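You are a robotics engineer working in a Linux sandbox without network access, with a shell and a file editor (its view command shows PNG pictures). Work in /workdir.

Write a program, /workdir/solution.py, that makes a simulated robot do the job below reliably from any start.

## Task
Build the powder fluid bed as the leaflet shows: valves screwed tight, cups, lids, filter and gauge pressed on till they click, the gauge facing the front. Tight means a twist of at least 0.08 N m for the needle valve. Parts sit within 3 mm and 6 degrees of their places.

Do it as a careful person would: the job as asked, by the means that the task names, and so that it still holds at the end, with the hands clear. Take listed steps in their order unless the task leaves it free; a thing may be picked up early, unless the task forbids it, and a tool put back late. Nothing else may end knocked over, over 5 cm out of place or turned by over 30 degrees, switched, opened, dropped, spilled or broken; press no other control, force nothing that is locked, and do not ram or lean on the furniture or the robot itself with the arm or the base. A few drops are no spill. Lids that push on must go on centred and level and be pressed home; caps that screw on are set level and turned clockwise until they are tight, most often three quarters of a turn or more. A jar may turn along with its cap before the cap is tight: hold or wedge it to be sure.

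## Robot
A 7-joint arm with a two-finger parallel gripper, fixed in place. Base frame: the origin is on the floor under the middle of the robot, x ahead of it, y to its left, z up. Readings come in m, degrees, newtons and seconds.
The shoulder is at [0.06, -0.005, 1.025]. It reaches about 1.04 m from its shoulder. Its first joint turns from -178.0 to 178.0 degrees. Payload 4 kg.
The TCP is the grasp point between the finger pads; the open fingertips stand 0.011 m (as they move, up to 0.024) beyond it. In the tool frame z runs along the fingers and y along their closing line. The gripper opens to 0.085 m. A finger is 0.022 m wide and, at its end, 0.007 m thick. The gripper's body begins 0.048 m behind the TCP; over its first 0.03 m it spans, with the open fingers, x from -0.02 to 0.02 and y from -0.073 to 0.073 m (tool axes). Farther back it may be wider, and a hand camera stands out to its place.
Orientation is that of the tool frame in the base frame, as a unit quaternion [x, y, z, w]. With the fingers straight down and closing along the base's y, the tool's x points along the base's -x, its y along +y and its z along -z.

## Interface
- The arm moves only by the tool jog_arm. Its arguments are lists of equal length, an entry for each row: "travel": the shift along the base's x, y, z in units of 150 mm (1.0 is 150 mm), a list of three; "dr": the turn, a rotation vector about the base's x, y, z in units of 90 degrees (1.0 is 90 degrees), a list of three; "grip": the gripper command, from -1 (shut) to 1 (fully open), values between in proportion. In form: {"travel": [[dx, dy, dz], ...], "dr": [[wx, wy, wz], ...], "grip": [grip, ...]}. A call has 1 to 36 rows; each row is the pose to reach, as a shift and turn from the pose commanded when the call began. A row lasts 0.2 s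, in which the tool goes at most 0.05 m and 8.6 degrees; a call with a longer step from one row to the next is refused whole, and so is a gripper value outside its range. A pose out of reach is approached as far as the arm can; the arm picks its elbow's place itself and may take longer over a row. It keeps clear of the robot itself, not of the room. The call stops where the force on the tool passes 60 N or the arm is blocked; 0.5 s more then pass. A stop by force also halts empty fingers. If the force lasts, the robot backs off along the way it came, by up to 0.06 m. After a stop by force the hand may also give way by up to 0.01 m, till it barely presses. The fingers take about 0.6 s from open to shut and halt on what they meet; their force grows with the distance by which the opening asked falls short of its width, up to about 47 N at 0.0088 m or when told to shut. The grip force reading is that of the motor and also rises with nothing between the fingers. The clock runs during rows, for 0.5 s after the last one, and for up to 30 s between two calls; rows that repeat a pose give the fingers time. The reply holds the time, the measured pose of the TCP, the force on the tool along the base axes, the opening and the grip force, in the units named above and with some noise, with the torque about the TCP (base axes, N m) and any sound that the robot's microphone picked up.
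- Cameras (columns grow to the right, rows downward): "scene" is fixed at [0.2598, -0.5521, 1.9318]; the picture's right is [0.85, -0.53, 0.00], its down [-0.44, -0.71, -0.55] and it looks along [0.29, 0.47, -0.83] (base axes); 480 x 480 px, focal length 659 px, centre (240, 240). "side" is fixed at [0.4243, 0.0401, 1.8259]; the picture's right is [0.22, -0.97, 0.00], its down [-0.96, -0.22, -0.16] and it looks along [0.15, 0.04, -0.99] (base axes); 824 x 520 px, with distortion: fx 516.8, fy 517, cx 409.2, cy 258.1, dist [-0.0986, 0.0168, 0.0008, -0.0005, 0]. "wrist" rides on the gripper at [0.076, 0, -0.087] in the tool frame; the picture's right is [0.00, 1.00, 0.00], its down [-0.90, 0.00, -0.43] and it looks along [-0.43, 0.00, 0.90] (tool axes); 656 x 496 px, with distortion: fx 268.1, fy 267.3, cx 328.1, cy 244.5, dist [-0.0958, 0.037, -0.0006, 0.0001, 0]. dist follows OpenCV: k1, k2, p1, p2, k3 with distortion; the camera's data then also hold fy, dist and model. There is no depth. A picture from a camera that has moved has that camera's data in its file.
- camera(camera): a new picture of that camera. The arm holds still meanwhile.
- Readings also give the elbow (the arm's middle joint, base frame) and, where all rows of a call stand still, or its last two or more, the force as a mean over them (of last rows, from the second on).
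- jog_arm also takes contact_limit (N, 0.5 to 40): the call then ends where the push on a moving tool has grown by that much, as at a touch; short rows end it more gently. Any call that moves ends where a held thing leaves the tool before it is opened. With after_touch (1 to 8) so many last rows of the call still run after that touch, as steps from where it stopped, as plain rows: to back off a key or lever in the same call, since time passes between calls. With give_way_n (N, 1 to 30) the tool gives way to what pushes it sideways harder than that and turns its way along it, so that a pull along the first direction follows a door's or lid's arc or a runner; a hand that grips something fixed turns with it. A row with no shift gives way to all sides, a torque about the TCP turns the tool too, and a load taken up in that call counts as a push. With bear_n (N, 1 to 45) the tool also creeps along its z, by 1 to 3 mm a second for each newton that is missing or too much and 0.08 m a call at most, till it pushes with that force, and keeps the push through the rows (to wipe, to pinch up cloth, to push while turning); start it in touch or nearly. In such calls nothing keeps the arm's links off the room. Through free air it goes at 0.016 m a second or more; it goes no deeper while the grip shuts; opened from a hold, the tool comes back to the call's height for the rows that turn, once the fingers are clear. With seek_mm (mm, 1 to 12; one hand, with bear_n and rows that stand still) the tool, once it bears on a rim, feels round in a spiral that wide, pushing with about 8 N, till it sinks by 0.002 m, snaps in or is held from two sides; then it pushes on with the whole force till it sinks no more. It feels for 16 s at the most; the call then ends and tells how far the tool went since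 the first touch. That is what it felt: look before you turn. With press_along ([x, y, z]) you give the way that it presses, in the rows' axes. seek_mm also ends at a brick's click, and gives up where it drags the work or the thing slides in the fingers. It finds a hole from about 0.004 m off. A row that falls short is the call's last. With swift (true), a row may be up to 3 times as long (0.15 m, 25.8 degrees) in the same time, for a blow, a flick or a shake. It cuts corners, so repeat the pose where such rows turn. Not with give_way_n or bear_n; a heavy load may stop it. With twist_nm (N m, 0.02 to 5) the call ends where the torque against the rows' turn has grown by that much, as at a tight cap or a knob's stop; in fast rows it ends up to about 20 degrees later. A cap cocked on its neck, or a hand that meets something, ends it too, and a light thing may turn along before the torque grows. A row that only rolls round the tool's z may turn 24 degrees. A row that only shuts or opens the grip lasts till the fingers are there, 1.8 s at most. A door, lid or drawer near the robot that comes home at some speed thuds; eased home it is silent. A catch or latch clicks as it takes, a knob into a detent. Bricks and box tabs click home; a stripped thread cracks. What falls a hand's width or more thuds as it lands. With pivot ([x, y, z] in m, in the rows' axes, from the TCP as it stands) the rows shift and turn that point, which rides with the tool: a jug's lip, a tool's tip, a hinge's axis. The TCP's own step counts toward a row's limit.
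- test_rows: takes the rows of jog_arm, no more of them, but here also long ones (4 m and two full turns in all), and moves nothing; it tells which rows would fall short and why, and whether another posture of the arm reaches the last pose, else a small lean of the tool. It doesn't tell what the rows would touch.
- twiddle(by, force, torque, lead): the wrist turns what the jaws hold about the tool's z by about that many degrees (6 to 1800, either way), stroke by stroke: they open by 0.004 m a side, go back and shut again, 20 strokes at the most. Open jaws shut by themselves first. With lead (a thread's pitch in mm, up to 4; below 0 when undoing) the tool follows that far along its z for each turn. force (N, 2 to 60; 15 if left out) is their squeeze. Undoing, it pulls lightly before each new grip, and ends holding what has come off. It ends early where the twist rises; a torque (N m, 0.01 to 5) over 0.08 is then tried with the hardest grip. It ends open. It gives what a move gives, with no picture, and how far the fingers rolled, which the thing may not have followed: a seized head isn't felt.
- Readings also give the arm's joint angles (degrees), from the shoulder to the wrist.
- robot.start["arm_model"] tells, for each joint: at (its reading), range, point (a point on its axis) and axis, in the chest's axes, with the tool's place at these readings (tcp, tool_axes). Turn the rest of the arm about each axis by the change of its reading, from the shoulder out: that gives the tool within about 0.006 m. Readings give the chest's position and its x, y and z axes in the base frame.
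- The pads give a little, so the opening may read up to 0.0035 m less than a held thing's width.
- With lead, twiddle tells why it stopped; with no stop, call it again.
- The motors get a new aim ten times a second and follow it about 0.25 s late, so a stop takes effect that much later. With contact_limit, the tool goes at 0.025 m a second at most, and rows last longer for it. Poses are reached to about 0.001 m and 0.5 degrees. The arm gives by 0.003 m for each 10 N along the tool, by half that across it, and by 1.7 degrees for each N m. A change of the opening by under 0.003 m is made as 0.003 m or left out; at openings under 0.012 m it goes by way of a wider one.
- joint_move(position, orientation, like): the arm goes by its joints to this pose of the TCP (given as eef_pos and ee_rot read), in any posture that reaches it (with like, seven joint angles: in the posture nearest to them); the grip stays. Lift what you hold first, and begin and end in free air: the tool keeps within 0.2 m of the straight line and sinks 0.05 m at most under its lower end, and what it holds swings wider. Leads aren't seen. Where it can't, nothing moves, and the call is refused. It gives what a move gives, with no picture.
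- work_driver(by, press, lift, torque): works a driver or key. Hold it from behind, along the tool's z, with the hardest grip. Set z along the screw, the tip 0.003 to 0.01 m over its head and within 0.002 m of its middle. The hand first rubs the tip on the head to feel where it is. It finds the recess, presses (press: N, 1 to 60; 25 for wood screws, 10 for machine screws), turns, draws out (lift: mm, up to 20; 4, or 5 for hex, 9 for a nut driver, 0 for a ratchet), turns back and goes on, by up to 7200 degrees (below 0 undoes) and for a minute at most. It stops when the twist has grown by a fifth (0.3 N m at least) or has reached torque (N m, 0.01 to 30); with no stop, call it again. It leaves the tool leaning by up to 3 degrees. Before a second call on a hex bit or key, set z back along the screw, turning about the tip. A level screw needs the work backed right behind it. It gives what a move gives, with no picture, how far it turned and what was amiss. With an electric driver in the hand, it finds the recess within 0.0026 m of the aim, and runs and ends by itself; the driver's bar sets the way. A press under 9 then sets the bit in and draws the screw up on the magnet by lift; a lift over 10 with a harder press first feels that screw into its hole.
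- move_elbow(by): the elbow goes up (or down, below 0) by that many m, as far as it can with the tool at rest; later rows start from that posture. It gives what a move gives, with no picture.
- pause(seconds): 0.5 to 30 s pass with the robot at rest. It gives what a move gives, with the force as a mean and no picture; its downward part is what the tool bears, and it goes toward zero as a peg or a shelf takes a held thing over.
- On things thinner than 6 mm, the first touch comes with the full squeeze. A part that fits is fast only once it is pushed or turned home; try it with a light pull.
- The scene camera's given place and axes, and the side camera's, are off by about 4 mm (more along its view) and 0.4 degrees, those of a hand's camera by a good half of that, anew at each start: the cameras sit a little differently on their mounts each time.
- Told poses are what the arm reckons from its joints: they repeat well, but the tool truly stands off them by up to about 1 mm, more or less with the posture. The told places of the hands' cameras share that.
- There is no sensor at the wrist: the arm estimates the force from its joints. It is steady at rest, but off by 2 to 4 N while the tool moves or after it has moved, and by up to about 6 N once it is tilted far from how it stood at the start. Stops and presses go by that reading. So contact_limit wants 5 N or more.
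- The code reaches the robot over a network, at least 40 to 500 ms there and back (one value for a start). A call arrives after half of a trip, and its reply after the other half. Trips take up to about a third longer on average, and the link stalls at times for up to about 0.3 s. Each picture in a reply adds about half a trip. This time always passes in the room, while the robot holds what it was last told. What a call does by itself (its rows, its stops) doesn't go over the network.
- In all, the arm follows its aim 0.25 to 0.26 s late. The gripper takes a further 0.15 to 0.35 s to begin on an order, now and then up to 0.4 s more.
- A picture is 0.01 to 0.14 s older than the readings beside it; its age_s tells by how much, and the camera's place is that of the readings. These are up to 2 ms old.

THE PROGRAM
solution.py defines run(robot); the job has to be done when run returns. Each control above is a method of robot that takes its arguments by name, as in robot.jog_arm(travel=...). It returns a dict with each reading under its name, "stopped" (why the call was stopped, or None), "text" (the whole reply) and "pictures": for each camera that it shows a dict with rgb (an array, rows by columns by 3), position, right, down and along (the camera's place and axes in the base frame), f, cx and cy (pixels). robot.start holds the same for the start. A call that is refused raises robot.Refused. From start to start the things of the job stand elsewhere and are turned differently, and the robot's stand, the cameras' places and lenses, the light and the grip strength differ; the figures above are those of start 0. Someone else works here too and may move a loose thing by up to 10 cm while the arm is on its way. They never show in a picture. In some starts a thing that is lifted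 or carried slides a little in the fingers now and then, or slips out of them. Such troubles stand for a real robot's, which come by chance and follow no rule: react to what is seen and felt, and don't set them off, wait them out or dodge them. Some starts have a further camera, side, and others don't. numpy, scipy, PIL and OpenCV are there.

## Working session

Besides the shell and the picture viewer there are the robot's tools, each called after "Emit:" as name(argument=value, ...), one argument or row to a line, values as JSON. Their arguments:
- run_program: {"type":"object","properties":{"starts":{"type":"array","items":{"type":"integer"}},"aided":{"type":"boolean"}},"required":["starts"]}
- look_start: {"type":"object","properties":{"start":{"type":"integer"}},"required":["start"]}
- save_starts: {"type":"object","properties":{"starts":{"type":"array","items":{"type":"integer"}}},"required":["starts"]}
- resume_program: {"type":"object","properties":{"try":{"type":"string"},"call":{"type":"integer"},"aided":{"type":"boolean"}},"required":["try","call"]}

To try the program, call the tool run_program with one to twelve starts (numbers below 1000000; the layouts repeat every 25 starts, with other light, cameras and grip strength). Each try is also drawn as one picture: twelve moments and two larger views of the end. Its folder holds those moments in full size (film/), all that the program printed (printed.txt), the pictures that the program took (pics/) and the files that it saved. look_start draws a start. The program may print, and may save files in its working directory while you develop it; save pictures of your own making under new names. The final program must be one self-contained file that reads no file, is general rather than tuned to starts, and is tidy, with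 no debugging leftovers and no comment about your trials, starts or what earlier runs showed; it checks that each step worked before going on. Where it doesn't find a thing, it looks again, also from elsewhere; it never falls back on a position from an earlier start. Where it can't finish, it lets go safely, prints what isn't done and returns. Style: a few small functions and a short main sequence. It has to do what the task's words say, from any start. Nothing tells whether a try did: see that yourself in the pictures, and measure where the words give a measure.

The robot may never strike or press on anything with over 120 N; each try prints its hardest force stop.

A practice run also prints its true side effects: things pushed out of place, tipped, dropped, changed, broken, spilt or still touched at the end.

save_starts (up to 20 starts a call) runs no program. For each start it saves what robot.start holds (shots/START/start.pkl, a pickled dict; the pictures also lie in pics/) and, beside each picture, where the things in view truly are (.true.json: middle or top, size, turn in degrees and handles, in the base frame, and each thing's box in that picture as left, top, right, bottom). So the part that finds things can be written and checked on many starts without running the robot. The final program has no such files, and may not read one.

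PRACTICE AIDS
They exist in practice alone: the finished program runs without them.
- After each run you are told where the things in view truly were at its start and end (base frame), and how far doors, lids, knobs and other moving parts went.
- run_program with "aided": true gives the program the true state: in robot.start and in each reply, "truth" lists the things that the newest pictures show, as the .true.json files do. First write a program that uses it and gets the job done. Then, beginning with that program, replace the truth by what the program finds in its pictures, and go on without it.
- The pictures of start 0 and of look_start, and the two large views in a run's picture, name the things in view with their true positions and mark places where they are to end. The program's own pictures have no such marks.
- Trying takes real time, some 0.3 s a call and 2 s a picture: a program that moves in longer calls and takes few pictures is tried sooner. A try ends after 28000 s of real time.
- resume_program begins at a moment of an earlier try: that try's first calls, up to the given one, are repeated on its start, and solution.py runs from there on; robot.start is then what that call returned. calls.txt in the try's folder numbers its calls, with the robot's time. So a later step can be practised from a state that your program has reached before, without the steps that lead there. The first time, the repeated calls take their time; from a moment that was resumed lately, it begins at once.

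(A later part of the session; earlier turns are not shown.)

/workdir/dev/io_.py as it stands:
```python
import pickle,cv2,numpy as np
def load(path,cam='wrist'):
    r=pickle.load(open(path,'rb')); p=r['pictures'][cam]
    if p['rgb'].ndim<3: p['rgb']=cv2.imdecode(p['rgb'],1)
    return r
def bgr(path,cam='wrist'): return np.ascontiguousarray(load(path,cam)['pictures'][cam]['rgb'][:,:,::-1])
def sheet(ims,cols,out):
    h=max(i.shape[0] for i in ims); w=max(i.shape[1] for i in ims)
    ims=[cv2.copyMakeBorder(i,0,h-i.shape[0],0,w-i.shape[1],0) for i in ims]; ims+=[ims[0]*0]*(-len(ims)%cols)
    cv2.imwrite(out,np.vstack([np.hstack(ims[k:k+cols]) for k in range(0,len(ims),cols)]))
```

```bash
cd /workdir; cat src/i_plan.py
```

```text
# ---------------------------------------------------------------- planning grips and routes

PITCHES = np.arange(-172.5, 181, 7.5)
ROOMS = ((8 * MM, 0), (5 * MM, 0.5), (3 * MM, 1.5))  # room beside each open finger, and its cost
APPROACH, DETOUR, GOOD_ENOUGH = 35 * MM, 4, 6
HAND_CAMERA = (0.076, 0, -0.087)
JAWS = {  # a frame whose y is the closing line, the width there, how far past it the fingertips go, and a cost
    "valve": [(up(27), 25, (7, 3.5), 0), (up(7.5), 13.5, (4,), 2.5), (up(17) @ LYING, 33.7, (5,), 3)],
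    "disc": [(up(5), 33.2, (2.2,), 0), (up(5), 33.2, (0.7, 4), 2)],
    "cup": [(up(54), 49.2, (12, 6), 0), (up(38), 49.2, (8,), 0.7), (up(15), 51, (8,), 2),
            (up(36) @ LYING, 72, (4,), 3)],
    "lid": [(up(19), 17.2, (5, 2.5, 0), 0), (up(9), 51.5, (2, 6), 2), (up(3), 39, (1.7,), 3),
            (up(13.1) @ LYING, 26.2, (3,), 3)],
    "filter": [(up(44), 27.5, (10, 5), 0), (up(30), 27.5, (6,), 1), (up(33.5) @ LYING, 67, (5,), 3)],
    "gauge": [(up(45) @ spin(Z, turn), 20, (10, 4), 0) for turn in (0, 180)]
    + [(up(45) @ spin(Y, swing) @ spin(Z, 90), 39.4, (5, 2), 2.3 if swing % 180 else 0.8)
       for swing in range(0, 360, 30)] + [(up(12.5) @ spin(Z, turn), 12.5, (4,), 2.9) for turn in range(0, 360, 90)],
}
SET_DOWN = {"valve": [LYING], "disc": [UPRIGHT], "cup": [UPRIGHT, LYING], "lid": [UPRIGHT, spin(X, 50)],
            "filter": [LYING], "gauge": [LYING, FACE_UP]}
ENTRY = {"valve": 12, "disc": 4, "cup": 16, "lid": 6, "filter": 12, "gauge": 12}  # how deep a part goes into its seat
SHORTFALL = {"valve": 4, "disc": 4.5}  # how far over its seat it may be let go, if more than 2 mm


def pitched(frame, pitch, opening, depth):
    """A tool pose that points down the frame's z, pitched about its y, with the fingertips so far past its origin."""
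    return frame @ spin(Y, 180 + pitch) @ pose(Z * (depth - fingertip(opening)))


@lru_cache(maxsize=None)
def holds_of(name):
    """All ways to hold a part at which the hand touches it with the pads alone."""
    holds, shape = [], SHAPES[name]
    for frame, width, depths, cost in JAWS[name.split()[-1]]:
        for pitch, (rank, depth) in itertools.product(PITCHES if cost < 3 else (0, 180), enumerate(depths)):
            grasp = pitched(frame, pitch, width * MM, depth * MM)
            local = apply(inverse(grasp), shape.points)
            on_pads = (np.abs(local[:, 0]) < 10 * MM) & (local[:, 2] < fingertip(width * MM) - MM)
            if (depth >= 3.4 * np.sin(np.radians(pitch)) ** 2 - 1 and np.any(local[on_pads, 1] > (width / 2 - 1) * MM)
                    and hand_shape(round(width) + 5).distance(local[::2]).min() > MM):
                blind = name == "gauge" and shape.hides(-2 * MM * Z[None], apply(grasp, HAND_CAMERA), 2 * MM)[0]
                slant = angle(grasp[:3, 2], -Z) / 60
                holds.append(Hold(grasp, width * MM, cost + 0.6 * rank + 2 * blind + slant ** 2))
    return holds


def variants(part, frame, step=15):
    """The frames of a round part that look alike, starting with one whose y is level."""
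    if part.kind == "gauge":
        return frame[None]
    start = np.degrees(np.arctan2(frame[2, 1], frame[2, 0])) if abs(frame[2, 2]) < 0.99 else 0
    return np.array([frame @ spin(Z, start - turn) for turn in range(0, 360, step)])


def backed(tool):
    return tool @ pose(-APPROACH * Z)


class Surroundings:
    """What the hand has to keep clear of around a part. Walls may stand a little way left and right of the kit."""

    def __init__(self, things, part):
        self.things = [thing for thing in things if not thing.small]
        cloud = np.vstack([thing.skin for thing in things])
        span, order = dist(cloud, part.middle), np.arange(len(cloud))
        self.cloud = cloud[(span < 0.06) | (span < 0.2) & (order % 5 == 0) | (cloud[:, 2] > 0.87) & (span < 0.4)]
        kit = np.concatenate([thing.skin[:, 1] for thing in self.things])
        room = np.r_[kit - 0.14, kit + 0.14, part.skin[:, 1]]
        self.walls = room.min(), room.max()

    def awkwardness(self, tools, hover=0.91):
        """A cost for each pose, endless where the arm cannot take it or hover over it."""
        above = tools.copy()
        above[..., 2, 3] = np.maximum(tools[..., 2, 3] + APPROACH, hover)
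        lean, load = angle(tools[..., :3, 2], -Z), np.maximum(strain(tools), strain(above))
        costs = 1.5 * load ** 2 + (lean / 45) ** 2 + 0.3 * (roll_of(tools) / 120) ** 2
        return np.where((load < 0.95) & (lean < 62), costs, np.inf)

    def clearance(self, tool, opening):
        hand = hand_shape(round(opening / MM))
        corners = apply(tool, corners_of(hand))
        gap = min(corners[:, 2].min() - TABLE, corners[:, 1].min() - self.walls[0], self.walls[1] - corners[:, 1].max())
        if gap > 0:
            local = apply(inverse(tool), self.cloud)
            local = local[(local[:, 2] < 0.035) & (np.abs(local[:, 1]) < 0.09) & (np.abs(local[:, 0] - 0.02) < 0.1)]
            gap = min(gap, hand.distance(local).min(initial=1))
        if gap > 0:
            gap = min([gap] + [thing.distance(corners).min() for thing in self.things])
        return gap

    def tightness(self, tool, opening):
        gap = self.clearance(tool, opening)
        return 4 * max(0, 1 - gap / (7 * MM)) ** 2 if gap > 1.2 * MM else np.inf


@dataclass
class Goal:
    """Where to put a part: a seat in the frame of a host, or without one a free place."""
    host: Thing
    seat: np.ndarray

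    @property
    def frame(self):
        return self.host.frame @ self.seat if self.host else self.seat


class Site:
    """A place of a part, and the best way to have each hold on it there."""

    def __init__(self, scene, part, goal, holds=None):
        self.goal, self.holds, self.known = goal, holds or holds_of(part.name), {}
        frame = shifted(goal.frame, SHORTFALL.get(part.kind, 2) * MM * Z * (goal.host is scene.base))
        self.frames = variants(part, frame)
        self.around = Surroundings(scene.others(part), part.at(frame))
        self.tools = self.frames[None] @ np.array([hold.grasp for hold in self.holds])[:, None]
        self.costs = self.around.awkwardness(self.tools)
        self.bounds = self.costs.min(1)

    def best(self, index):
        """The cost, the part's turn about its own axis and the opening for one of the holds."""
        if index not in self.known:
            best, width = (np.inf, None, None), self.holds[index].width
            for k in np.argsort(self.costs[index]):
                tool, cost = self.tools[index, k], self.costs[index, k]
                if cost >= best[0]:
                    break
                shut = self.around.tightness(tool, width)
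                for room, extra in ROOMS:
                    if cost + extra + shut < best[0]:
                        opening = min(width + 2 * room, FULL_OPENING)
                        total = cost + extra + max(shut, self.around.tightness(tool, opening))
                        if total < best[0]:
                            best = total, pose(axes=self.goal.frame[:3, :3].T @ self.frames[k][:3, :3]), opening
            self.known[index] = best
        return self.known[index]


@dataclass
class Move:
    """How to grip a part and where to take it."""
    cost: float
    part: Thing = None
    hold: Hold = None
    turn: np.ndarray = None
    opening: float = 0.0
    goal: Goal = None


def transfer(part, start, end, limit=np.inf):
    best = Move(limit)
    own = np.array([hold.cost for hold in start.holds])
    bounds = own + start.bounds + end.bounds
    for index in np.argsort(bounds):
        if bounds[index] >= best.cost:
            break
        cost, turn, opening = start.best(index)
        if own[index] + cost + end.bounds[index] < best.cost:
            cost += own[index] + end.best(index)[0]
            if cost < best.cost:
                best = Move(cost, part, start.holds[index], turn, opening, end.goal)
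    return best


def route(part, start, stops, end, depth, limit=np.inf):
    """The first move on the cheapest way with at most so many stops, with the cost of the whole way."""
    best = transfer(part, start, end, limit)
    for stop in sorted(stops, key=lambda s: (s.bounds + end.bounds).min()) if depth else ():
        if best.cost < GOOD_ENOUGH + depth * (DETOUR + 2) and best.goal is not end.goal:
            break
        first = transfer(part, start, stop, best.cost - DETOUR)
        rest = first.part and route(part, stop, stops, end, depth - 1, best.cost - DETOUR - first.cost)
        if rest and rest.part:
            best = replace(first, cost=first.cost + DETOUR + rest.cost)
    return best


def free_spots(scene, part, count=3):
    """Roomy spots within easy reach, on the table between the kit's things or on a board."""
    things = scene.others(part)
    boards = [thing for thing in things if thing.kind == "board"]
    hull = cv2.convexHull(np.vstack([t.skin[:, :2] for t in things if t.kind in ("base", "board")]).astype(np.float32))
    cloud, rated, spots = np.vstack([thing.skin[::4] for thing in things]), [], []
    for x, y in itertools.product(np.arange(0.4, 0.85, 0.015), np.arange(-0.5, 0.5, 0.015)):
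        if cv2.pointPolygonTest(hull, (x, y), True) > 0.035:
            inside = [(np.abs(apply(inverse(board.frame), [x, y, 0])[:2]) < 0.065).all() for board in boards]
            level = TABLE + BOARD_TOP * MM * any(inside)
            room = dist(cloud[cloud[:, 2] > level + 3 * MM, :2], [x, y]).min()
            if room > part.shape.radius + 3 * MM:
                rated.append((min(room, 0.075) - 0.2 * abs(dist([x, y], SHOULDER[:2]) - 0.56), np.array([x, y, level])))
    for _, spot in sorted(rated, key=lambda entry: -entry[0]):
        if len(spots) < count and all(dist(spot, other) > 0.07 for other in spots):
            spots.append(spot)
    return spots


def vacant(scene, part, goal, room=MM):
    """Whether no other loose part lies in the way at a goal."""
    skin = part.at(goal.frame).skin[::3]
    return all(other.distance(skin).min() > room for other in scene.others(part) if other.small)


def free_places(scene, part, rests):
    return [Goal(None, resting(part, spin(Z, heading) @ rest, spot, spot[2]))
            for spot in free_spots(scene, part) for rest in rests
            for heading in ((0,) if rest is UPRIGHT else range(0, 360, 45))]


def stops_for(scene, part):
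    """Places where a part can wait to be gripped anew."""
    goals = free_places(scene, part, SET_DOWN[part.kind])
    if part.kind in ("valve", "filter", "gauge") and scene.rack.frame is not None:
        holes = [Goal(scene.rack, at(spot, RACK_TOP - STEM) @ spin(Z, heading))
                 for spot in RACK_HOLES for heading in range(0, 360, 45 if part.kind == "gauge" else 360)]
        goals += [hole for hole in holes if vacant(scene, part, hole, 5 * MM)]
    return [Site(scene, part, goal) for goal in goals]


def move_away(scene, part):
    """The best move that takes a part into the open, if need be just as it lies."""
    start, best = Site(scene, part, Goal(None, part.frame)), Move(np.inf)
    if any(np.isfinite(start.best(index)[0]) for index in range(len(start.holds))):
        for stops in (stops_for(scene, part), (Site(scene, part, at) for at in free_places(scene, part, [part.frame]))):
            moves = [transfer(part, start, stop) for stop in stops if dist(stop.goal.frame[:3, 3], part.middle) > 0.07]
            best = min(moves + [best], key=lambda move: move.cost)
            if best.part:
                break
    return best


def next_move(scene, pairs):
    """The best move toward bringing one of the parts to its goal: direct, by way of stops, or clearing the way."""
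    sites = [(part, Site(scene, part, Goal(None, part.frame)), Site(scene, part, goal)) for part, goal in pairs]
    best, stops = Move(np.inf), {}
    for depth, limit in enumerate((np.inf, GOOD_ENOUGH + DETOUR, 99)):
        for part, start, end in sites if not depth or best.cost > limit else ():
            if depth and part not in stops:
                stops[part] = stops_for(scene, part)
            move = route(part, start, stops.get(part, ()), end, depth, best.cost)
            best = move if move.part else best
    loose = [thing for thing in scene.others() if thing.small]
    gaps = [(other.distance(part.skin[::5]).min(), other) for part, _ in pairs for other in loose]
    for gap, other in sorted(gaps, key=lambda entry: entry[0]):
        if not best.part and gap < 0.04:
            best = move_away(scene, other)
    return best


def ways_out(scene, part):
    """Straight shifts that take a part into the open and keep it on its support, the most promising first."""
    skin, others, ways = part.skin, scene.others(part), []
    foot = np.r_[part.middle[:2], skin[:, 2].min()]
    body = skin[skin[:, 2] > foot[2] + 4 * MM][::7]
    clouds = [(other.skin[other.skin[:, 2] > foot[2] + 6 * MM, :2], other.shape.spacing ** 2) for other in others]

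    def gap(points):
        return min(points[:, 2].min() - TABLE, *(other.distance(points).min() for other in others))

    def crowding(way):
        crowd = sum(area * np.exp(-dist(cloud, (foot + way)[:2]) / 0.03).sum() for cloud, area in clouds)
        return crowd + 0.01 * max(dist(foot + way, [0.6, 0, TABLE]) - 0.15, 0)

    tightest, loosest = min(gap(body), 0) - MM, gap(foot[None]) + 3 * MM
    for turn in range(0, 360, 10):
        steps = np.outer(np.arange(4, 61, 4) * MM, apply(spin(Z, turn), X))
        free = list(itertools.takewhile(lambda way: gap(body + way) > tightest and gap((foot + way)[None]) < loosest,
                                        steps))
        ways += free[1::2]
    return sorted(ways, key=lambda way: crowding(way) * scene.chance.uniform(1, 1.2))


def fingertip_pose(scene, part, spots, opening):
    """A tool pose, in the frame of a spot, with the fingertips on it and the hand clear at each of the spots."""
    tips = [pitched(np.eye(4), pitch, opening, 0) @ pose(11 * MM * X * np.sign(pitch)) for pitch in PITCHES[15:32]]
    tips = np.array([spin(Z, turn) @ tip for turn in range(0, 360, 15) for tip in tips])
    around = Surroundings(scene.others(part), part)
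    costs = around.awkwardness(spots[0] @ tips, hover=0.89) + angle(tips[:, :3, 2], -Z) / 15
    return next((tips[k] for k in np.argsort(costs)[:np.isfinite(costs).sum()]
                 if all(around.clearance(spot @ tips[k], opening) > 2.5 * MM for spot in spots)), None)


def plan_drag(scene, part):
    """A spot on top of a part, the pose of the fingertips there, and the way to draw it."""
    skin = part.skin
    top = skin[skin[:, 2] > skin[:, 2].max() - MM]
    for way in ways_out(scene, part)[:60:3]:
        for aim in (top.mean(0), top.mean(0) + 15 * MM * unit(way)):
            spot = pose(top[dist(top, aim).argmin()] - 4 * MM * unit(way))
            tip = fingertip_pose(scene, part, [shifted(spot, share * way) for share in (0, 1, 0.5)], 0)
            if tip is not None:
                return spot, tip, way
    return None
```

```bash
cd /workdir; cat src/a_head.py src/g_arm.py src/h_scene.py
```

```text
"""Builds the powder fluid bed: valves, discs, cups, lids, then filter and gauge."""
import copy
import itertools
import re
from contextlib import suppress
from dataclasses import dataclass, replace
from functools import lru_cache

import cv2
import numpy as np
from scipy.spatial.transform import Rotation

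MM = 0.001
X, Y, Z = np.eye(3)


# ---------------------------------------------------------------- poses (4 x 4 matrices)

def unit(v):
    return np.asarray(v, float) / np.maximum(np.linalg.norm(v, axis=-1, keepdims=True), 1e-12)


def dist(a, b=0.0):
    return np.linalg.norm(np.asarray(a, float) - b, axis=-1)


def angle(a, b):
    return np.degrees(np.arccos(np.clip(np.sum(unit(a) * unit(b), axis=-1), -1, 1)))


def pose(position=(0, 0, 0), axes=np.eye(3)):
    result = np.eye(4)
    result[:3, :3], result[:3, 3] = axes, position
    return result


def spin(axis, degrees):
    return pose(axes=Rotation.from_rotvec(unit(axis) * degrees, degrees=True).as_matrix())


def inverse(frame):
    return pose(-frame[:3, :3].T @ frame[:3, 3], frame[:3, :3].T)


def apply(frame, points):
    return np.asarray(points, float) @ frame[:3, :3].T + frame[:3, 3]


def shifted(frame, by):
    return pose(by) @ frame


def rotation_between(start, end):
    return Rotation.from_matrix(end[:3, :3] @ start[:3, :3].T).as_rotvec(degrees=True)


def nudged(frame, step, about):
    """The frame shifted by step[:3] and turned by step[3:] (radians) about a point."""
    turned = pose(about + step[:3], Rotation.from_rotvec(step[3:]).as_matrix())
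    return turned @ pose(-about) @ frame


# ---------------------------------------------------------------- the arm

SHOULDER = np.array([0.06, 0, 1.025])
UPPER_ARM, FOREARM, WRIST_TO_TCP = 0.4208, 0.3144, 0.3095
FULL_OPENING = 0.085
HOME = pose([0.52, 0, 1.05]) @ spin(X, 180)


def outward(point):
    return unit((point - SHOULDER) * [1, 1, 0])


def unrolled_x(position, pointing):
    """The tool's x axis at zero roll, with the camera on the side away from the robot."""
    out = outward(position - WRIST_TO_TCP * pointing)
    return unit(out - np.sum(out * pointing, -1, keepdims=True) / (1.000001 - pointing[..., 2:]) * (pointing - Z))


def hand_pose(position, pointing, roll=0.0):
    x = apply(spin(pointing, roll), unrolled_x(position, pointing))
    return pose(position, np.column_stack([x, np.cross(pointing, x), pointing]))


def leaning(position, lean, roll=0.0):
    """A hand pose that points down, leaning away from the robot by so many degrees."""
    return hand_pose(np.asarray(position), unit(np.tan(np.radians(lean)) * outward(position) - Z), roll)


def roll_of(tools):
    x = unrolled_x(tools[..., :3, 3], tools[..., :3, 2])
    return np.degrees(np.arctan2(-np.sum(x * tools[..., :3, 1], -1), np.sum(x * tools[..., :3, 0], -1)))


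def strain(tools):
    """How near the arm comes to its limits of reach, bend and roll: 0 at ease, 1 at a limit."""
    pointing = tools[..., :3, 2]
    wrist = tools[..., :3, 3] - WRIST_TO_TCP * pointing - SHOULDER
    reach, toward = dist(wrist)[..., None], unit(wrist)
    along = np.minimum((UPPER_ARM ** 2 - FOREARM ** 2 + reach ** 2) / (2 * reach), UPPER_ARM)
    elbow = along * toward + np.sqrt(UPPER_ARM ** 2 - along ** 2) * unit(Z - toward[..., 2:] * toward)
    loads = [(reach[..., 0] - 0.67) / 0.054, (0.33 - reach[..., 0]) / 0.06,
             (angle(wrist - elbow, pointing) - 90) / 18, (np.abs(roll_of(tools)) - 110) / 48]
    return np.maximum(np.max(loads, axis=0), 0)


def between(start, end, step=0.04, turn=7.5):
    """Poses from one to another, never rolling through the wrist's stop."""
    rolls, pointing = (roll_of(start), roll_of(end)), (start[:3, 2], end[:3, 2])
    count = 1 + int(max(dist(end[:3, 3], start[:3, 3]) / step, np.hypot(angle(*pointing), rolls[1] - rolls[0]) / turn))
    while True:
        tools = [hand_pose(start[:3, 3] + share * (end - start)[:3, 3],
                           unit(pointing[0] + share * (pointing[1] - pointing[0])), np.interp(share, (0, 1), rolls))
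                 for share in np.linspace(0, 1, count + 1)]
        if all(dist(rotation_between(a, b)) < turn for a, b in zip(tools, tools[1:])):
            return tools[1:]
        count += 1


class Arm:
    """The robot's controls. The tool is its pose as told last, the aim its pose as commanded."""

    def __init__(self, robot):
        self.robot, self.heard_click, self.opening = robot, False, FULL_OPENING
        self.note(robot.start)

    def note(self, reply):
        self.aim = self.tool = pose(reply["eef_pos"], Rotation.from_quat(reply["ee_rot"]).as_matrix())
        self.width, joints = reply["width"], reply["joint angles"]
        self.tangled = abs(joints[2]) > 60 or abs(joints[4]) > 90 or joints[5] < 0
        self.heard_click |= bool(re.search(r"heard:.*(snap|click)", reply["text"]))
        return not reply.get("stopped")

    def jog(self, shifts, turns=None, **options):
        """Runs rows of shifts in m and turns in degrees; tells whether nothing stopped them."""
        shifts = np.array(shifts, float)
        turns = np.zeros_like(shifts) if turns is None else np.array(turns, float)
        grip = float(np.clip(2 * self.opening / FULL_OPENING - 1, -1, 1))
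        aim = nudged(self.aim, np.r_[shifts[-1], np.radians(turns[-1])], self.aim[:3, 3])
        try:
            free = self.note(self.robot.jog_arm(travel=(shifts / 0.15).tolist(), dr=(turns / 90).tolist(),
                                                grip=[grip] * len(shifts), **options))
        except self.robot.Refused:
            return False
        miss = np.r_[(self.tool - aim)[:3, 3], np.radians(rotation_between(aim, self.tool))]
        if free and dist(miss[:3]) < 2 * MM and dist(miss[3:]) < np.radians(1):
            self.aim = nudged(aim, 0.3 * miss, aim[:3, 3])
        return free

    def follow(self, tools):
        for first in range(0, len(tools), 24):
            rows = tools[first:first + 24]
            shifts, turns = zip(*(((row - self.aim)[:3, 3], rotation_between(self.aim, row)) for row in rows))
            if not self.jog(shifts, turns):
                return False
            if dist(self.tool[:3, 3], rows[-1][:3, 3]) > 8 * MM or dist(rotation_between(self.tool, rows[-1])) > 4:
                return False
        return True

    def shift(self, by, step=0.015, **options):
        return self.jog(np.linspace(0, by, 2 + int(dist(by) / step))[1:], **options)

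    def feel(self, by):
        """Shifts slowly until the tool touches something; tells whether the way was free."""
        return self.shift(by, step=max(4 * MM, dist(by) / 34), contact_limit=6)

    def grip(self, opening):
        self.opening = opening
        self.jog(np.zeros((2, 3)))

    def bear_down(self, newtons, **options):
        self.jog(np.zeros((10, 3)), bear_n=newtons, press_along=[0, 0, -1], **(options or {"give_way_n": 3}))

    def push(self, most):
        """Bears down harder and harder, up to so many newtons, until there is a click."""
        for newtons in (22, 30, 38, 45):
            if not self.heard_click:
                self.bear_down(min(newtons, most))
            if newtons >= most:
                break

    def unwind(self):
        """Goes to a plain posture, elbow up, high over the middle of the table."""
        with suppress(self.robot.Refused):
            self.note(self.robot.joint_move(position=HOME[:3, 3].tolist(), like=[0, 20, 0, 82, 0, 78, 0],
                                            orientation=Rotation.from_matrix(HOME[:3, :3]).as_quat().tolist()))


# ---------------------------------------------------------------- keeping track of the table

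KIT = (["base", "leaflet", "rack board", "cup board", "filter", "gauge"] + 3 * ["valve", "disc"]
       + [f"{hue} {kind}" for hue in HUES for kind in ("cup", "lid")])
HEADROOM = 16 * MM


class Mishap(Exception):
    """A move did not go as planned."""


@dataclass
class Hold:
    """A pose of the tool in a part's frame, and the width between the fingers there."""
    grasp: np.ndarray
    width: float
    cost: float = 0.0


def survey_poses(roll):
    rings = ((0.58, 30, range(44, -45, -22)), (0.47, 12, range(-44, 45, 22)))
    return [leaning(apply(spin(Z, bearing), radius * X) + [SHOULDER[0], 0, 1.03], lean, roll)
            for radius, lean, bearings in rings for bearing in bearings]


def vantage(spot, distance, roll):
    """A hand pose that points at a spot, as steeply as the arm's reach allows."""
    pointings = [leaning(spot, lean)[:3, 2] for lean in range(0, 55, 5)]
    tools = [hand_pose(spot - distance * pointing, pointing, roll) for pointing in pointings]
    return next((tool for tool in tools if strain(tool) < 0.6), tools[-1])


def levelled(thing, within=7):
    """The thing's frame, set exactly upright if it is so within some degrees."""
    flipped = thing.kind == "disc" and thing.frame[2, 2] < 0
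    frame = thing.frame @ pose(2 * thing.shape.middle) @ INVERTED if flipped else thing.frame
    tilt = angle(frame[:3, 2], Z)
    return nudged(frame, np.r_[0, 0, 0, unit(np.cross(frame[:3, 2], Z)) * np.radians(tilt * (tilt < within))],
                  thing.middle)


def corners_of(shape):
    return np.array([corner for block in shape.solids for corner in itertools.product(*zip(block.low, block.high))])


class Scene:
    """What is known of the things on the table, kept up to date with the hand camera."""

    def __init__(self, arm):
        self.arm, self.things = arm, [Thing(name) for name in KIT]
        self.base, self.leaflet, self.rack = self.things[:3]
        self.mount, self.cast, self.chance = np.eye(4), None, np.random.default_rng(0)
        self.held, self.hold, self.gripped_at, self.surveyed = None, None, None, False
        self.mounted, self.last_seen, self.rolls = [], [], itertools.cycle((0, 60, -60, 110, -110))

    def others(self, thing=None):
        return [other for other in self.things if other.frame is not None and other not in (thing, self.held)]

    def missing(self):
        return [thing for thing in self.things if thing.frame is None]

    def lose(self, thing):
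        self.last_seen.append(np.r_[thing.middle[:2], TABLE])
        thing.frame, thing.views, thing.last_frame = None, (), thing.frame

    def raised(self, tool):
        """The pose lifted until hand and load clear all things, and drawn back from the leaflet and into reach."""
        points = corners_of(hand_shape(round(self.arm.width / MM)))
        if self.held:
            points = np.vstack([points, apply(inverse(self.hold.grasp), self.held.shape.points[::10])])
        tops = [thing.skin[:, 2].max() for thing in self.others(self.leaflet)] + [TABLE + 0.085]
        tool = shifted(tool, Z * max(0, max(tops) + HEADROOM - apply(tool, points)[:, 2].min()))
        for _ in range(40):
            clear = self.leaflet.frame is None or apply(inverse(self.leaflet.frame) @ tool, points)[:, 2].min() > 0.012
            beside = not clear and self.leaflet.distance(apply(tool, points)).min() > 0.05
            if (clear or beside) and dist(apply(tool, -WRIST_TO_TCP * Z), SHOULDER) < 0.72:
                break
            tool = shifted(tool, -4 * MM * outward(tool[:3, 3]))
        return tool

    def go(self, *poses):
        rows = [row for start, end in zip((self.arm.aim,) + poses, poses) for row in between(start, end)]
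        if not self.arm.follow(rows):
            raise Mishap("the arm was stopped on its way")
        if self.held and abs(self.arm.width - self.hold.width) > 6 * MM:
            raise Mishap(f"the {self.held.name} slipped from the fingers")

    def rise(self):
        self.go(self.raised(self.arm.aim))

    def travel(self, goal):
        """Goes up, across over everything, and down to the goal."""
        start = self.raised(self.arm.aim)
        self.go(start, *map(self.raised, between(start, self.raised(goal), step=0.03, turn=7)), goal)

    def home(self):
        with suppress(Mishap):
            self.travel(HOME)
        self.arm.unwind()

    def picture(self):
        picture = self.arm.robot.camera(camera="wrist")["pictures"]["wrist"]
        view = View(picture, self.arm.tool, self.arm.width, self.mount, self.cast)
        if self.held:
            self.measure_hold(view)
            view.cover(self.held.skin)
        return view

    def picture_from(self, tool):
        self.travel(self.raised(tool))
        return self.picture()

    def measure_hold(self, view):
        """Finds how the held part sits between the fingers: it may have swung, or slid down before or after turning."""
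        expected, best = view.tool @ inverse(self.hold.grasp), (-1, None)
        freedom, pads = play((0.8, 0.4, 0.8), (0.4, 1, 0.4), view.tool[:3, :3]), view.tool[:3, 3]
        former_up = (view.tool @ inverse(self.gripped_at))[:3, 2]
        slides = [-4 * MM * steps * Z for steps in (0, 1, 2, -1, 3, 4, 5, 6, 7)]
        slides += [-4 * MM * steps * former_up for steps in range(1, 6) if angle(former_up, Z) > 20]
        for swing, slide in itertools.product((0, 9, -9, 18, -18), slides):
            trial = self.held.at(nudged(expected, np.r_[slide, np.radians(swing) * view.tool[:3, 1]], pads))
            fit(trial, [view], (), freedom, WIDE + FINE[2:])
            edges, colours, _ = agreement(trial, [view], ())
            merit = edges + 0.5 * colours - dist(slide) ** 0.5 - 0.009 * abs(swing)
            best = max(best, (merit, trial.frame), key=lambda entry: entry[0])
            if edges > 0.75 and colours > 0.6:
                break
        self.held.frame = best[1]
        self.hold = replace(self.hold, grasp=inverse(self.held.frame) @ view.tool)

    def track(self, thing, view):
        """Follows a thing in a new picture; tells how far it has moved."""
        others = self.others(thing)
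        if dist(thing.middle, view.eye) > 0.25 + 2 * thing.shape.radius or not view.sees(thing.skin[::20]).any():
            return 0
        if agreement(thing, [view], others)[2] < (0.6 if thing.small else 0.4):
            return 0
        trial = thing.at(thing.frame)
        fit(trial, [view], others, play((3, 3, 0.7 if thing.small else 0.01), (0.01, 0.01, 5 if thing.small else 1)))
        edges, colours, _ = agreement(trial, [view], others)
        if edges < 0.35 or thing.small and (edges < 0.5 or colours < 0.25):
            self.lose(thing)
            return np.inf
        moved = dist(trial.skin[::20], thing.skin[::20]).max() if not thing.small else dist(trial.middle, thing.middle)
        if moved > 2.5 * MM:
            thing.frame, thing.views = trial.frame, ()
        thing.views = (view,) + thing.views[:3]
        return moved

    def look(self, *focus):
        """Takes a picture and measures some things closely; tells whether all things are where they were."""
        view = self.picture()
        stayed = [self.track(thing, view) < (6 if thing.small or thing in (self.base, *focus) else 20) * MM
                  for thing in self.others()
                  if thing in (self.leaflet, *focus) or angle(view.eye - thing.middle, Z) < 68]
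        for thing in self.others():
            if thing in focus:
                self.measure(thing, view)
        return all(stayed)

    def measure(self, thing, view):
        if thing.small:
            views, others, tilted = {view, *thing.views}, self.others(thing), thing.at(thing.frame)
            thing.frame = levelled(thing, 15)
            for trial, tilt in ((thing, 0.01), (tilted, 4)):
                fit(trial, views, others, play(2, (tilt, tilt, 5)), FINE)
            if agreement(tilted, views, others)[0] > agreement(thing, views, others)[0] + 0.05:
                thing.frame = levelled(tilted)
        else:
            thing.frame = shifted(levelled(thing), Z * (TABLE - thing.frame[2, 3]))
            fit(thing, [view], self.others(thing), play((2, 2, 0.7), (0.1, 0.1, 1)), FINE)

    def find(self):
        """Searches for what is missing: around where it was last seen, then all over the table."""
        rounds = [[vantage(spot, 0.24, roll) for roll in (-70, 0, 70)] for spot in self.last_seen[:1]]
        for poses in rounds + [survey_poses(next(self.rolls)) for _ in range(2)]:
            if self.missing():
                self.search([self.picture_from(tool) for tool in poses], tumbled=True)
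        self.last_seen = []

    def search(self, views, tumbled):
        """Searches pictures for what is missing, and takes a closer look at what they leave in doubt."""
        visited, most = [], len(self.missing()) + 2
        for find in self.identify(views, tumbled):
            if (len(visited) < most and any(thing.name == find.name for thing in self.missing())
                    and all(dist(find.middle, spot) > 0.04 for name, spot in visited if name == find.name)
                    and not any(crowds(find, other) for other in self.others())):
                visited.append((find.name, find.middle))
                close = [self.picture_from(vantage(find.middle, 0.11, roll)) for roll in (-100, 0, 100)]
                self.identify(close + views, True, find.middle)

    def identify(self, views, tumbled, around=None):
        missing = [thing for thing in self.missing() if thing.small or around is None]
        doubtful = identify(missing, views, self.others(), tumbled, around)
        supports_known = all(thing.small for thing in self.missing())
        for thing in missing:
            if thing.frame is not None and thing.small:
                skin = thing.skin
                gap = min([skin[:, 2].min() - TABLE] + [other.distance(skin).min() for other in self.others(thing)])
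                thing.frame = shifted(thing.frame, -gap * Z * (gap > 2.5 * MM and supports_known))
                self.measure(thing, thing.views[0])
        return doubtful

    def survey(self):
        """Finds the base, calibrates the camera on it, and finds everything else."""
        self.arm.unwind()
        for roll in (0, 60, -60):
            views = [self.picture_from(tool) for tool in survey_poses(roll)]
            self.cast = np.median([view.cast for view in views], axis=0)
            for view in views:
                view.balance(self.cast)
            identify([self.base, self.leaflet], views, [])
            if self.base.frame is not None:
                close = [self.picture_from(vantage(self.base.middle, 0.13, turn)) for turn in (110, 0, -110)]
                self.mount = calibrated_mount(self.base, close + list(self.base.views))
                for view in views:
                    view.remount(self.mount)
                self.surveyed = True
                return self.search(views + close, tumbled=False)
        raise Mishap("the base is not in sight")

    def attach(self, part, seat):
        """Makes a mounted part a piece of the base."""
        self.things.remove(part)
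        self.reshape(self.mounted + [(part, seat)])

    def doubt_discs(self):
        """Counts the discs that no cup holds down as loose again, so that they are checked anew."""
        cups = [seat[:2, 3] for part, seat in self.mounted if part.kind == "cup"]
        for part, seat in self.mounted:
            if part.kind == "disc" and all(dist(seat[:2, 3], cup) > MM for cup in cups):
                part.frame, part.views = None if self.base.frame is None else self.base.frame @ seat, ()
                self.things.append(part)
        self.reshape([(part, seat) for part, seat in self.mounted if part not in self.things])

    def reshape(self, mounted):
        solids = [solid.moved(seat) for part, seat in mounted for solid in part.shape.solids]
        self.mounted, self.base.shape = mounted, Shape(*SHAPES["base"].solids, *solids, spacing=3 * MM)
```

```bash
cd /workdir; cat dev/dv.py; cat dev/hook2.py; cat dev/hook_drop.py; cat build.py
```

```text
import os; os.environ['OMP_NUM_THREADS']=os.environ['OPENBLAS_NUM_THREADS']='1'
import sys,glob,time; sys.path[:0]=['/workdir/dev']
from core import *
from io_ import *
Q,B=pickle.load(open('/workdir/dev/ba.pkl','rb'))
def toolof(last): return pose(last['eef_pos'],Rotation.from_quat(last['ee_rot']).as_matrix())
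def getview(f,mount=True,cast=None):
    r=load('/workdir/runs/'+f+'.pkl'); s=int(f.split('start')[1].split('/')[0])
    M=pose(Q[s][3:6],Rotation.from_rotvec(Q[s][6:]).as_matrix()) if mount is True and s in Q else np.eye(4) if isinstance(mount,bool) else mount
    v=View(r['pictures']['wrist'],toolof(r['last']),r['last']['width'],M,cast); v.truth=r.get('truth'); return v
def img(v): return np.ascontiguousarray(v.rgb[:,:,::-1].astype(np.uint8))
STARTS=[28,30,33,34,35,36,38,39,40,42,44,49]
def views(run,ks,mount=np.eye(4),cast=None):
    if cast is None: cast=np.median([getview(f'{run}/p{k:03d}',mount).cast for k in range(5)],0)
    return [getview(f'{run}/p{k:03d}',mount,cast) for k in ks]
def truths(V):
    T={}
    for v in V:
        for t in v.truth or []: T.setdefault((t['name'],tuple(t['centre'][:2])),t)
    return list(T.values())
def overlay(v,things,z=1):
    im=cv2.resize(img(v),None,fx=z,fy=z,interpolation=cv2.INTER_CUBIC)
    for t in things:
        o=visible_outline(v,t,[u for u in things if u is not t])
        for q in v.project(apply(t.frame,o[0])): cv2.circle(im,tuple(((q+.5)*z-.5).round().astype(int)),0 if z<2 else 1,(0,0,255),-1)
    return im
def desc(t):
    a=t.frame[:3,2]; return f"{t.name:11s} {np.round(t.middle*1000,1)} tilt {angle(a,Z):.0f} yaw {np.degrees(np.arctan2(t.frame[1,0],t.frame[0,0])):.0f}"
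def state(run,k):
    "view k of a run with the scene state saved with it"
    import os
    j=max(j for j in range(k+1) if os.path.exists(f'/workdir/runs/{run}/s{j:03d}.pkl')) if k>12 else 12
    S=pickle.load(open(f'/workdir/runs/{run}/s{j:03d}.pkl','rb')); v=getview(f'{run}/p{k:03d}',S['mount'],S['cast'])
    sc=Scene(None); sc.things=[Thing(n,f) for n,f in S['things']]; sc.base,sc.leaflet,sc.rack=sc.things[:3]; sc.mount,sc.cast=S['mount'],S['cast']
    if S['seats']: sc.base.shape=Shape(*sc.base.shape.solids,*(so.moved(seat) for n,seat in S['seats'] for so in SHAPES[n].solids),spacing=3*MM)
    if S['held']:
        sc.hold=Hold(*S['hold']); f=v.tool@inverse(sc.hold.grasp); sc.held=min((t for t in sc.things if t.name==S['held'] and t.frame is not None),key=lambda t:dist(t.frame[:3,3],f[:3,3]))
    return v,sc
def crop(v,things,c,half=60,z=4,cols=((0,0,255),(0,255,0),(255,255,0)),occl=()):
    q=v.project(c).round().astype(int); im=cv2.resize(cv2.copyMakeBorder(img(v),*[half+400]*4,0)[q[1]+400:q[1]+400+2*half,q[0]+400:q[0]+400+2*half],None,fx=z,fy=z,interpolation=cv2.INTER_CUBIC)
    im=(255*(im/255.)**.7).astype(np.uint8)
    for i,t in enumerate(things):
        for a in v.project(apply(t.frame,visible_outline(v,t,[u for u in occl if u is not t])[0])): cv2.circle(im,tuple(((a-q+half+.5)*z-.5).round().astype(int)),1,cols[i%len(cols)],-1)
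    return im
def laststate(run):
    return max(int(f[-7:-4]) for f in glob.glob(f'/workdir/runs/{run}/s[0-9][0-9][0-9].pkl'))
def bestviews(run,c,n=3,upto=999,frm=0):
    "numbers of the pictures that show the point c from nearest"
    out=[]
    for f in sorted(glob.glob(f'/workdir/runs/{run}/p[0-9][0-9][0-9].pkl')):
        k=int(f[-7:-4]); p=pickle.load(open(f,'rb'))['pictures']['wrist']; d=np.array(c)-p['position']; z=d@p['along']
        if frm<=k<=upto and z>0 and abs(d@p['right']/z)<.9 and -.75<d@p['down']/z<.15: out.append((dist(d),k,np.array(p['position'])))
    ch=[]
    for d,k,e in sorted(out,key=lambda o:o[0]):
        if all(dist(e,o[1])>.06 for o in ch): ch.append((k,e))
    return [k for k,_ in ch[:n]]
def show(ims,cols=3):
    ims=list(ims)
    while len(ims)%cols: ims.append(ims[0]*0)
    cv2.imwrite('/workdir/v/a.png',np.vstack([np.hstack(ims[i:i+cols]) for i in range(0,len(ims),cols)]))
def mv(m): return f'cost {m.cost:.1f} '+(f'{m.part.name} pitch {angle(m.hold.grasp[:3,2],-Z):.0f} w{m.hold.width*1000:.0f} open {m.opening*1000:.0f} holdcost {m.hold.cost:.1f} lean {angle((m.part.frame@m.turn@m.hold.grasp)[:3,2],-Z):.0f} -> {m.goal.host and m.goal.host.name} {(m.goal.frame[:3,3]*1000).round().tolist()} tilt {angle(m.goal.frame[:3,2],Z):.0f}' if m.part else '')
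def plan(sc,name,near=None,k=0):
    ps=[t for t in sc.things if t.name==name and t.frame is not None]
    if near is not None: ps=[min(ps,key=lambda t:dist(t.middle,near))]
    seat=[s for st in STEPS for n,s in st if n==name][k]; t=time.time(); m=next_move(sc,[(p,Goal(sc.base,seat)) for p in ps]); print(f'{time.time()-t:.1f}s',mv(m)); return m
def pic(run,call):
    import re
    return [int(m[2]) for m in re.finditer(r'#(\d+) pic (\d+)',open(f'/workdir/runs/{run}/log.txt').read()) if int(m[1])<=call][-1]
def found(run,call,name):
    "first saved state at or after a call in which the named part has a frame"
    k=pic(run,call)
    while True:
        if os.path.exists(f'/workdir/runs/{run}/s{k:03d}.pkl'):
            v,sc=state(run,k); t=[t for t in sc.things if t.name==name and t.frame is not None]
            if t: return k,v,sc,t[0]
        k+=1
def unstick(sc,t,tries=5,log=False):
    "geometric rehearsal: drags until a move exists"
    seat=[s for st in STEPS for n,s in st if n==t.name][-1]; hist=[]
    for _ in range(tries):
        t0=time.time(); m=next_move(sc,[(t,Goal(sc.base,seat))])
        if m.part:
            hist.append(f'move{m.cost:.0f}/w{m.hold.width*1000:.0f}'+('' if m.part is t else '-other')+f'({time.time()-t0:.0f}s)'); return True,hist
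        p=plan_drag(sc,t)
        if not p: hist.append(f'NODRAG({time.time()-t0:.0f}s)'); return False,hist
        t.frame=shifted(t.frame,p[2]); hist.append(f"drag{(sc.base.frame[:3,:3].T@p[2]/MM)[:2].round().astype(int).tolist()}({time.time()-t0:.0f}s)")
    return False,hist
_TN={'valve':'needle valve','disc':'porous disc','cup':'powder cup','lid':'cup lid','filter':'air filter','gauge':'air gauge','base':'fluid bed base','leaflet':'fluid bed leaflet','rack board':'valve and lid board','cup board':'cup and disc board'}
_S={}
def _say(*a): _S['spy'].say(*a)
def _err(t):
    c=[u for u in _S.get('truth') or [] if u['name']==_TN.get(t.name,_TN.get(t.kind))]
    if not c or t.frame is None: return ''
    u=min(c,key=lambda u:dist(u['centre'],t.middle)); m=t.middle if t.kind!='base' else apply(t.frame,[0,0,.025])
    return f"err{((m-u['centre'])*1000).round(1).tolist()} tilt {angle(t.frame[:3,2],Z):.0f}/{u['tilt']}"
def _d(t): return f"{t.name} {(t.middle*1000).round(1).tolist()}" if t.frame is not None else t.name+' NONE'
def _wrap(owner,name,after=None,before=None):
    f=owner[name] if isinstance(owner,dict) else getattr(owner,name)
    def g(*a,**k):
        t=_tm.process_time(); b=before(*a,**k) if before else None; r=f(*a,**k); _S[name]=_S.get(name,0)+_tm.process_time()-t
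        if after: after(r,_tm.process_time()-t,b,*a,**k)
        return r
    owner.__setitem__(name,g) if isinstance(owner,dict) else setattr(owner,name,g)
def _dump(s):
    _pk.dump(dict(mount=s.mount,cast=s.cast,things=[(t.name,t.frame) for t in s.things],held=s.held and s.held.name,hold=s.hold and (s.hold.grasp,s.hold.width),seats=[(p.name,q) for p,q in s.mounted],calls=_S['spy'].calls),open(f"s{_S['spy'].n-1:03d}.pkl",'wb'))
_G=globals(); _agr=agreement
def agreement(*a): _S['agr']=r=_agr(*a); return r
def _tr(r,dt,b,s,t,v):
    a=np.round(_S['agr'],2).tolist() if _S['agr'] else None
    if a and a[2]>=(.6 if t.small else .4) and (r>.0025 or a[0]<(.65 if t.small else .5) or a[1]<.4): _say(f'   track {b} moved {r*1000:.1f} agr {a}',_err(t))
_wrap(Scene,'track',_tr,lambda s,t,v:(_S.__setitem__('agr',None),_d(t))[1])
_wrap(Scene,'look',lambda r,dt,b,s,*F:(_say(f'  look {r} {dt:.1f}s',*(x for f in F if f for x in (_d(f),_err(f)))),_dump(s)))
_wrap(Scene,'measure_hold',lambda r,dt,b,s,v:_say('  hold',s.held.name,'shift(tool)',((inverse(s.hold.grasp)-inverse(b))@np.r_[s.held.shape.middle,1]*1000)[:3].round(1).tolist(),'rot',rotation_between(inverse(b),inverse(s.hold.grasp)).round(1).tolist(),np.round(_agr(s.held,[v],()),2).tolist(),_err(s.held)),lambda s,v:s.hold.grasp)
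def _se(r,dt,b,s,v,tb,ar=None):
    _say(f'SEARCH {dt:.0f}s',ar is not None and (ar*1000).round().tolist(),'doubt',[_d(t) for t in r[:2]])
    for t in b: _say('   ',_d(t),np.round(_agr(t,t.views,s.others(t)),2).tolist() if t.frame is not None else '',_err(t))
    _dump(s)
_wrap(Scene,'identify',_se,lambda s,*a:s.missing())
_wrap(Scene,'attach',lambda r,dt,b,s,p,seat:_say('ATTACH',p.name))
_wrap(_G,'next_move',lambda m,dt,b,s,p:_say(f'PLAN {dt:.1f}s cost {m.cost:.1f}',*((_d(m.part),f'pitch {angle(m.hold.grasp[:3,2],-Z):.0f} w{m.hold.width*1000:.0f} open {m.opening*1000:.0f} holdcost {m.hold.cost:.1f} ->',m.goal.host and m.goal.host.name,(m.goal.frame[:3,3]*1000).round().tolist(),f'tilt {angle(m.goal.frame[:3,2],Z):.0f}') if m.part else ())))
_wrap(_G,'lower',lambda r,dt,b,s,g,t:_say(f'LOWER {s.held.name} {r} gap {((s.arm.tool-t)[:3,3]*1000).round(1).tolist()} lean {angle(t[:3,2],-Z):.0f} roll {roll_of(t):.0f}'))
_wrap(_G,'stroke_for',lambda r,dt,b,*a:_say(f'STROKE {dt:.1f}s pitch {angle(r[0][:3,2],-Z):.0f} sweep {r[1]}'))
for _n in('take','push_home','press_home','screw_tight','drag','inspect'): _wrap(_G,_n,lambda r,dt,b,*a,_n=_n:_say(_n.upper(),r))
_wrap(_G,'recover',None,lambda s:_say('RECOVER',repr(__import__('sys').exc_info()[1]),'' if isinstance(__import__('sys').exc_info()[1],Mishap) else __import__('traceback').format_exc()))
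_wrap(_G,'sits_at',lambda r,dt,b,p,g:p.frame is not None and g.host.frame is not None and dist(p.frame[:3,3],g.frame[:3,3])<.02 and _say('SITS',r,p.name,((inverse(g.frame)@p.frame)[:3,3]*1000).round(1).tolist(),f'{angle(p.frame[:3,2],Z):.0f}'))
_run=run
def run(robot):
    _S['spy']=spy=Spy(robot)
    try: _run(spy)
    finally: _say('CPU',round(_tm.process_time()),{k:round(v) for k,v in _S.items() if isinstance(v,float)},'rss',__import__('resource').getrusage(0).ru_maxrss>>10); print('cpu',round(_tm.process_time()),'calls',spy.calls,'t',spy.last['time'])
_rng=[None]; _follow=Arm.follow; _init=Scene.__init__
def _i(s,arm): _init(s,arm); _S['scene']=s; _rng[0]=np.random.default_rng(int(__import__('os').getcwd().split('start')[-1])+7)
Scene.__init__=_i
def _f(a,tools):
    s=_S['scene']; kind=s.held and s.held.kind; n=_S.setdefault('dropped',[])
    if s.held and n.count(kind)<2 and _rng[0].random()<(len(tools)+3)/(75 if kind in('valve','disc','cup') else 50):
        n.append(kind); k=int(_rng[0].integers(1,len(tools)+1))
        if k>20: _follow(a,tools[:k-20]); tools=tools[k-20:]; k=20
        rows=(tools+[tools[-1]]*4)[:k+3]; g=float(np.clip(2*(a.width+.009)/FULL_OPENING-1,-1,1)); k0=max(k-1,0)
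        a.note(a.robot.jog_arm(travel=[((r-a.aim)[:3,3]/.15).tolist() for r in rows],dr=[(rotation_between(a.aim,r)/90).tolist() for r in rows],grip=[-1.]*k0+[g]*(len(rows)-k0)))
        a.grip(0); _say('TESTDROP',s.held.name,(a.tool[:3,3]*1000).round()); return False
    return _follow(a,tools)
Arm.follow=_f
PATIENCE=12
import glob,sys
src=''.join(open(f).read() for f in sorted(glob.glob('/workdir/src/*.py')))
open('/workdir/dev/core.py','w').write(src)
if len(sys.argv)>1: open('/workdir/solution.py','w').write(src+''.join('\n\n'+open(f).read() for f in sys.argv[1:] if f!='final'))
```

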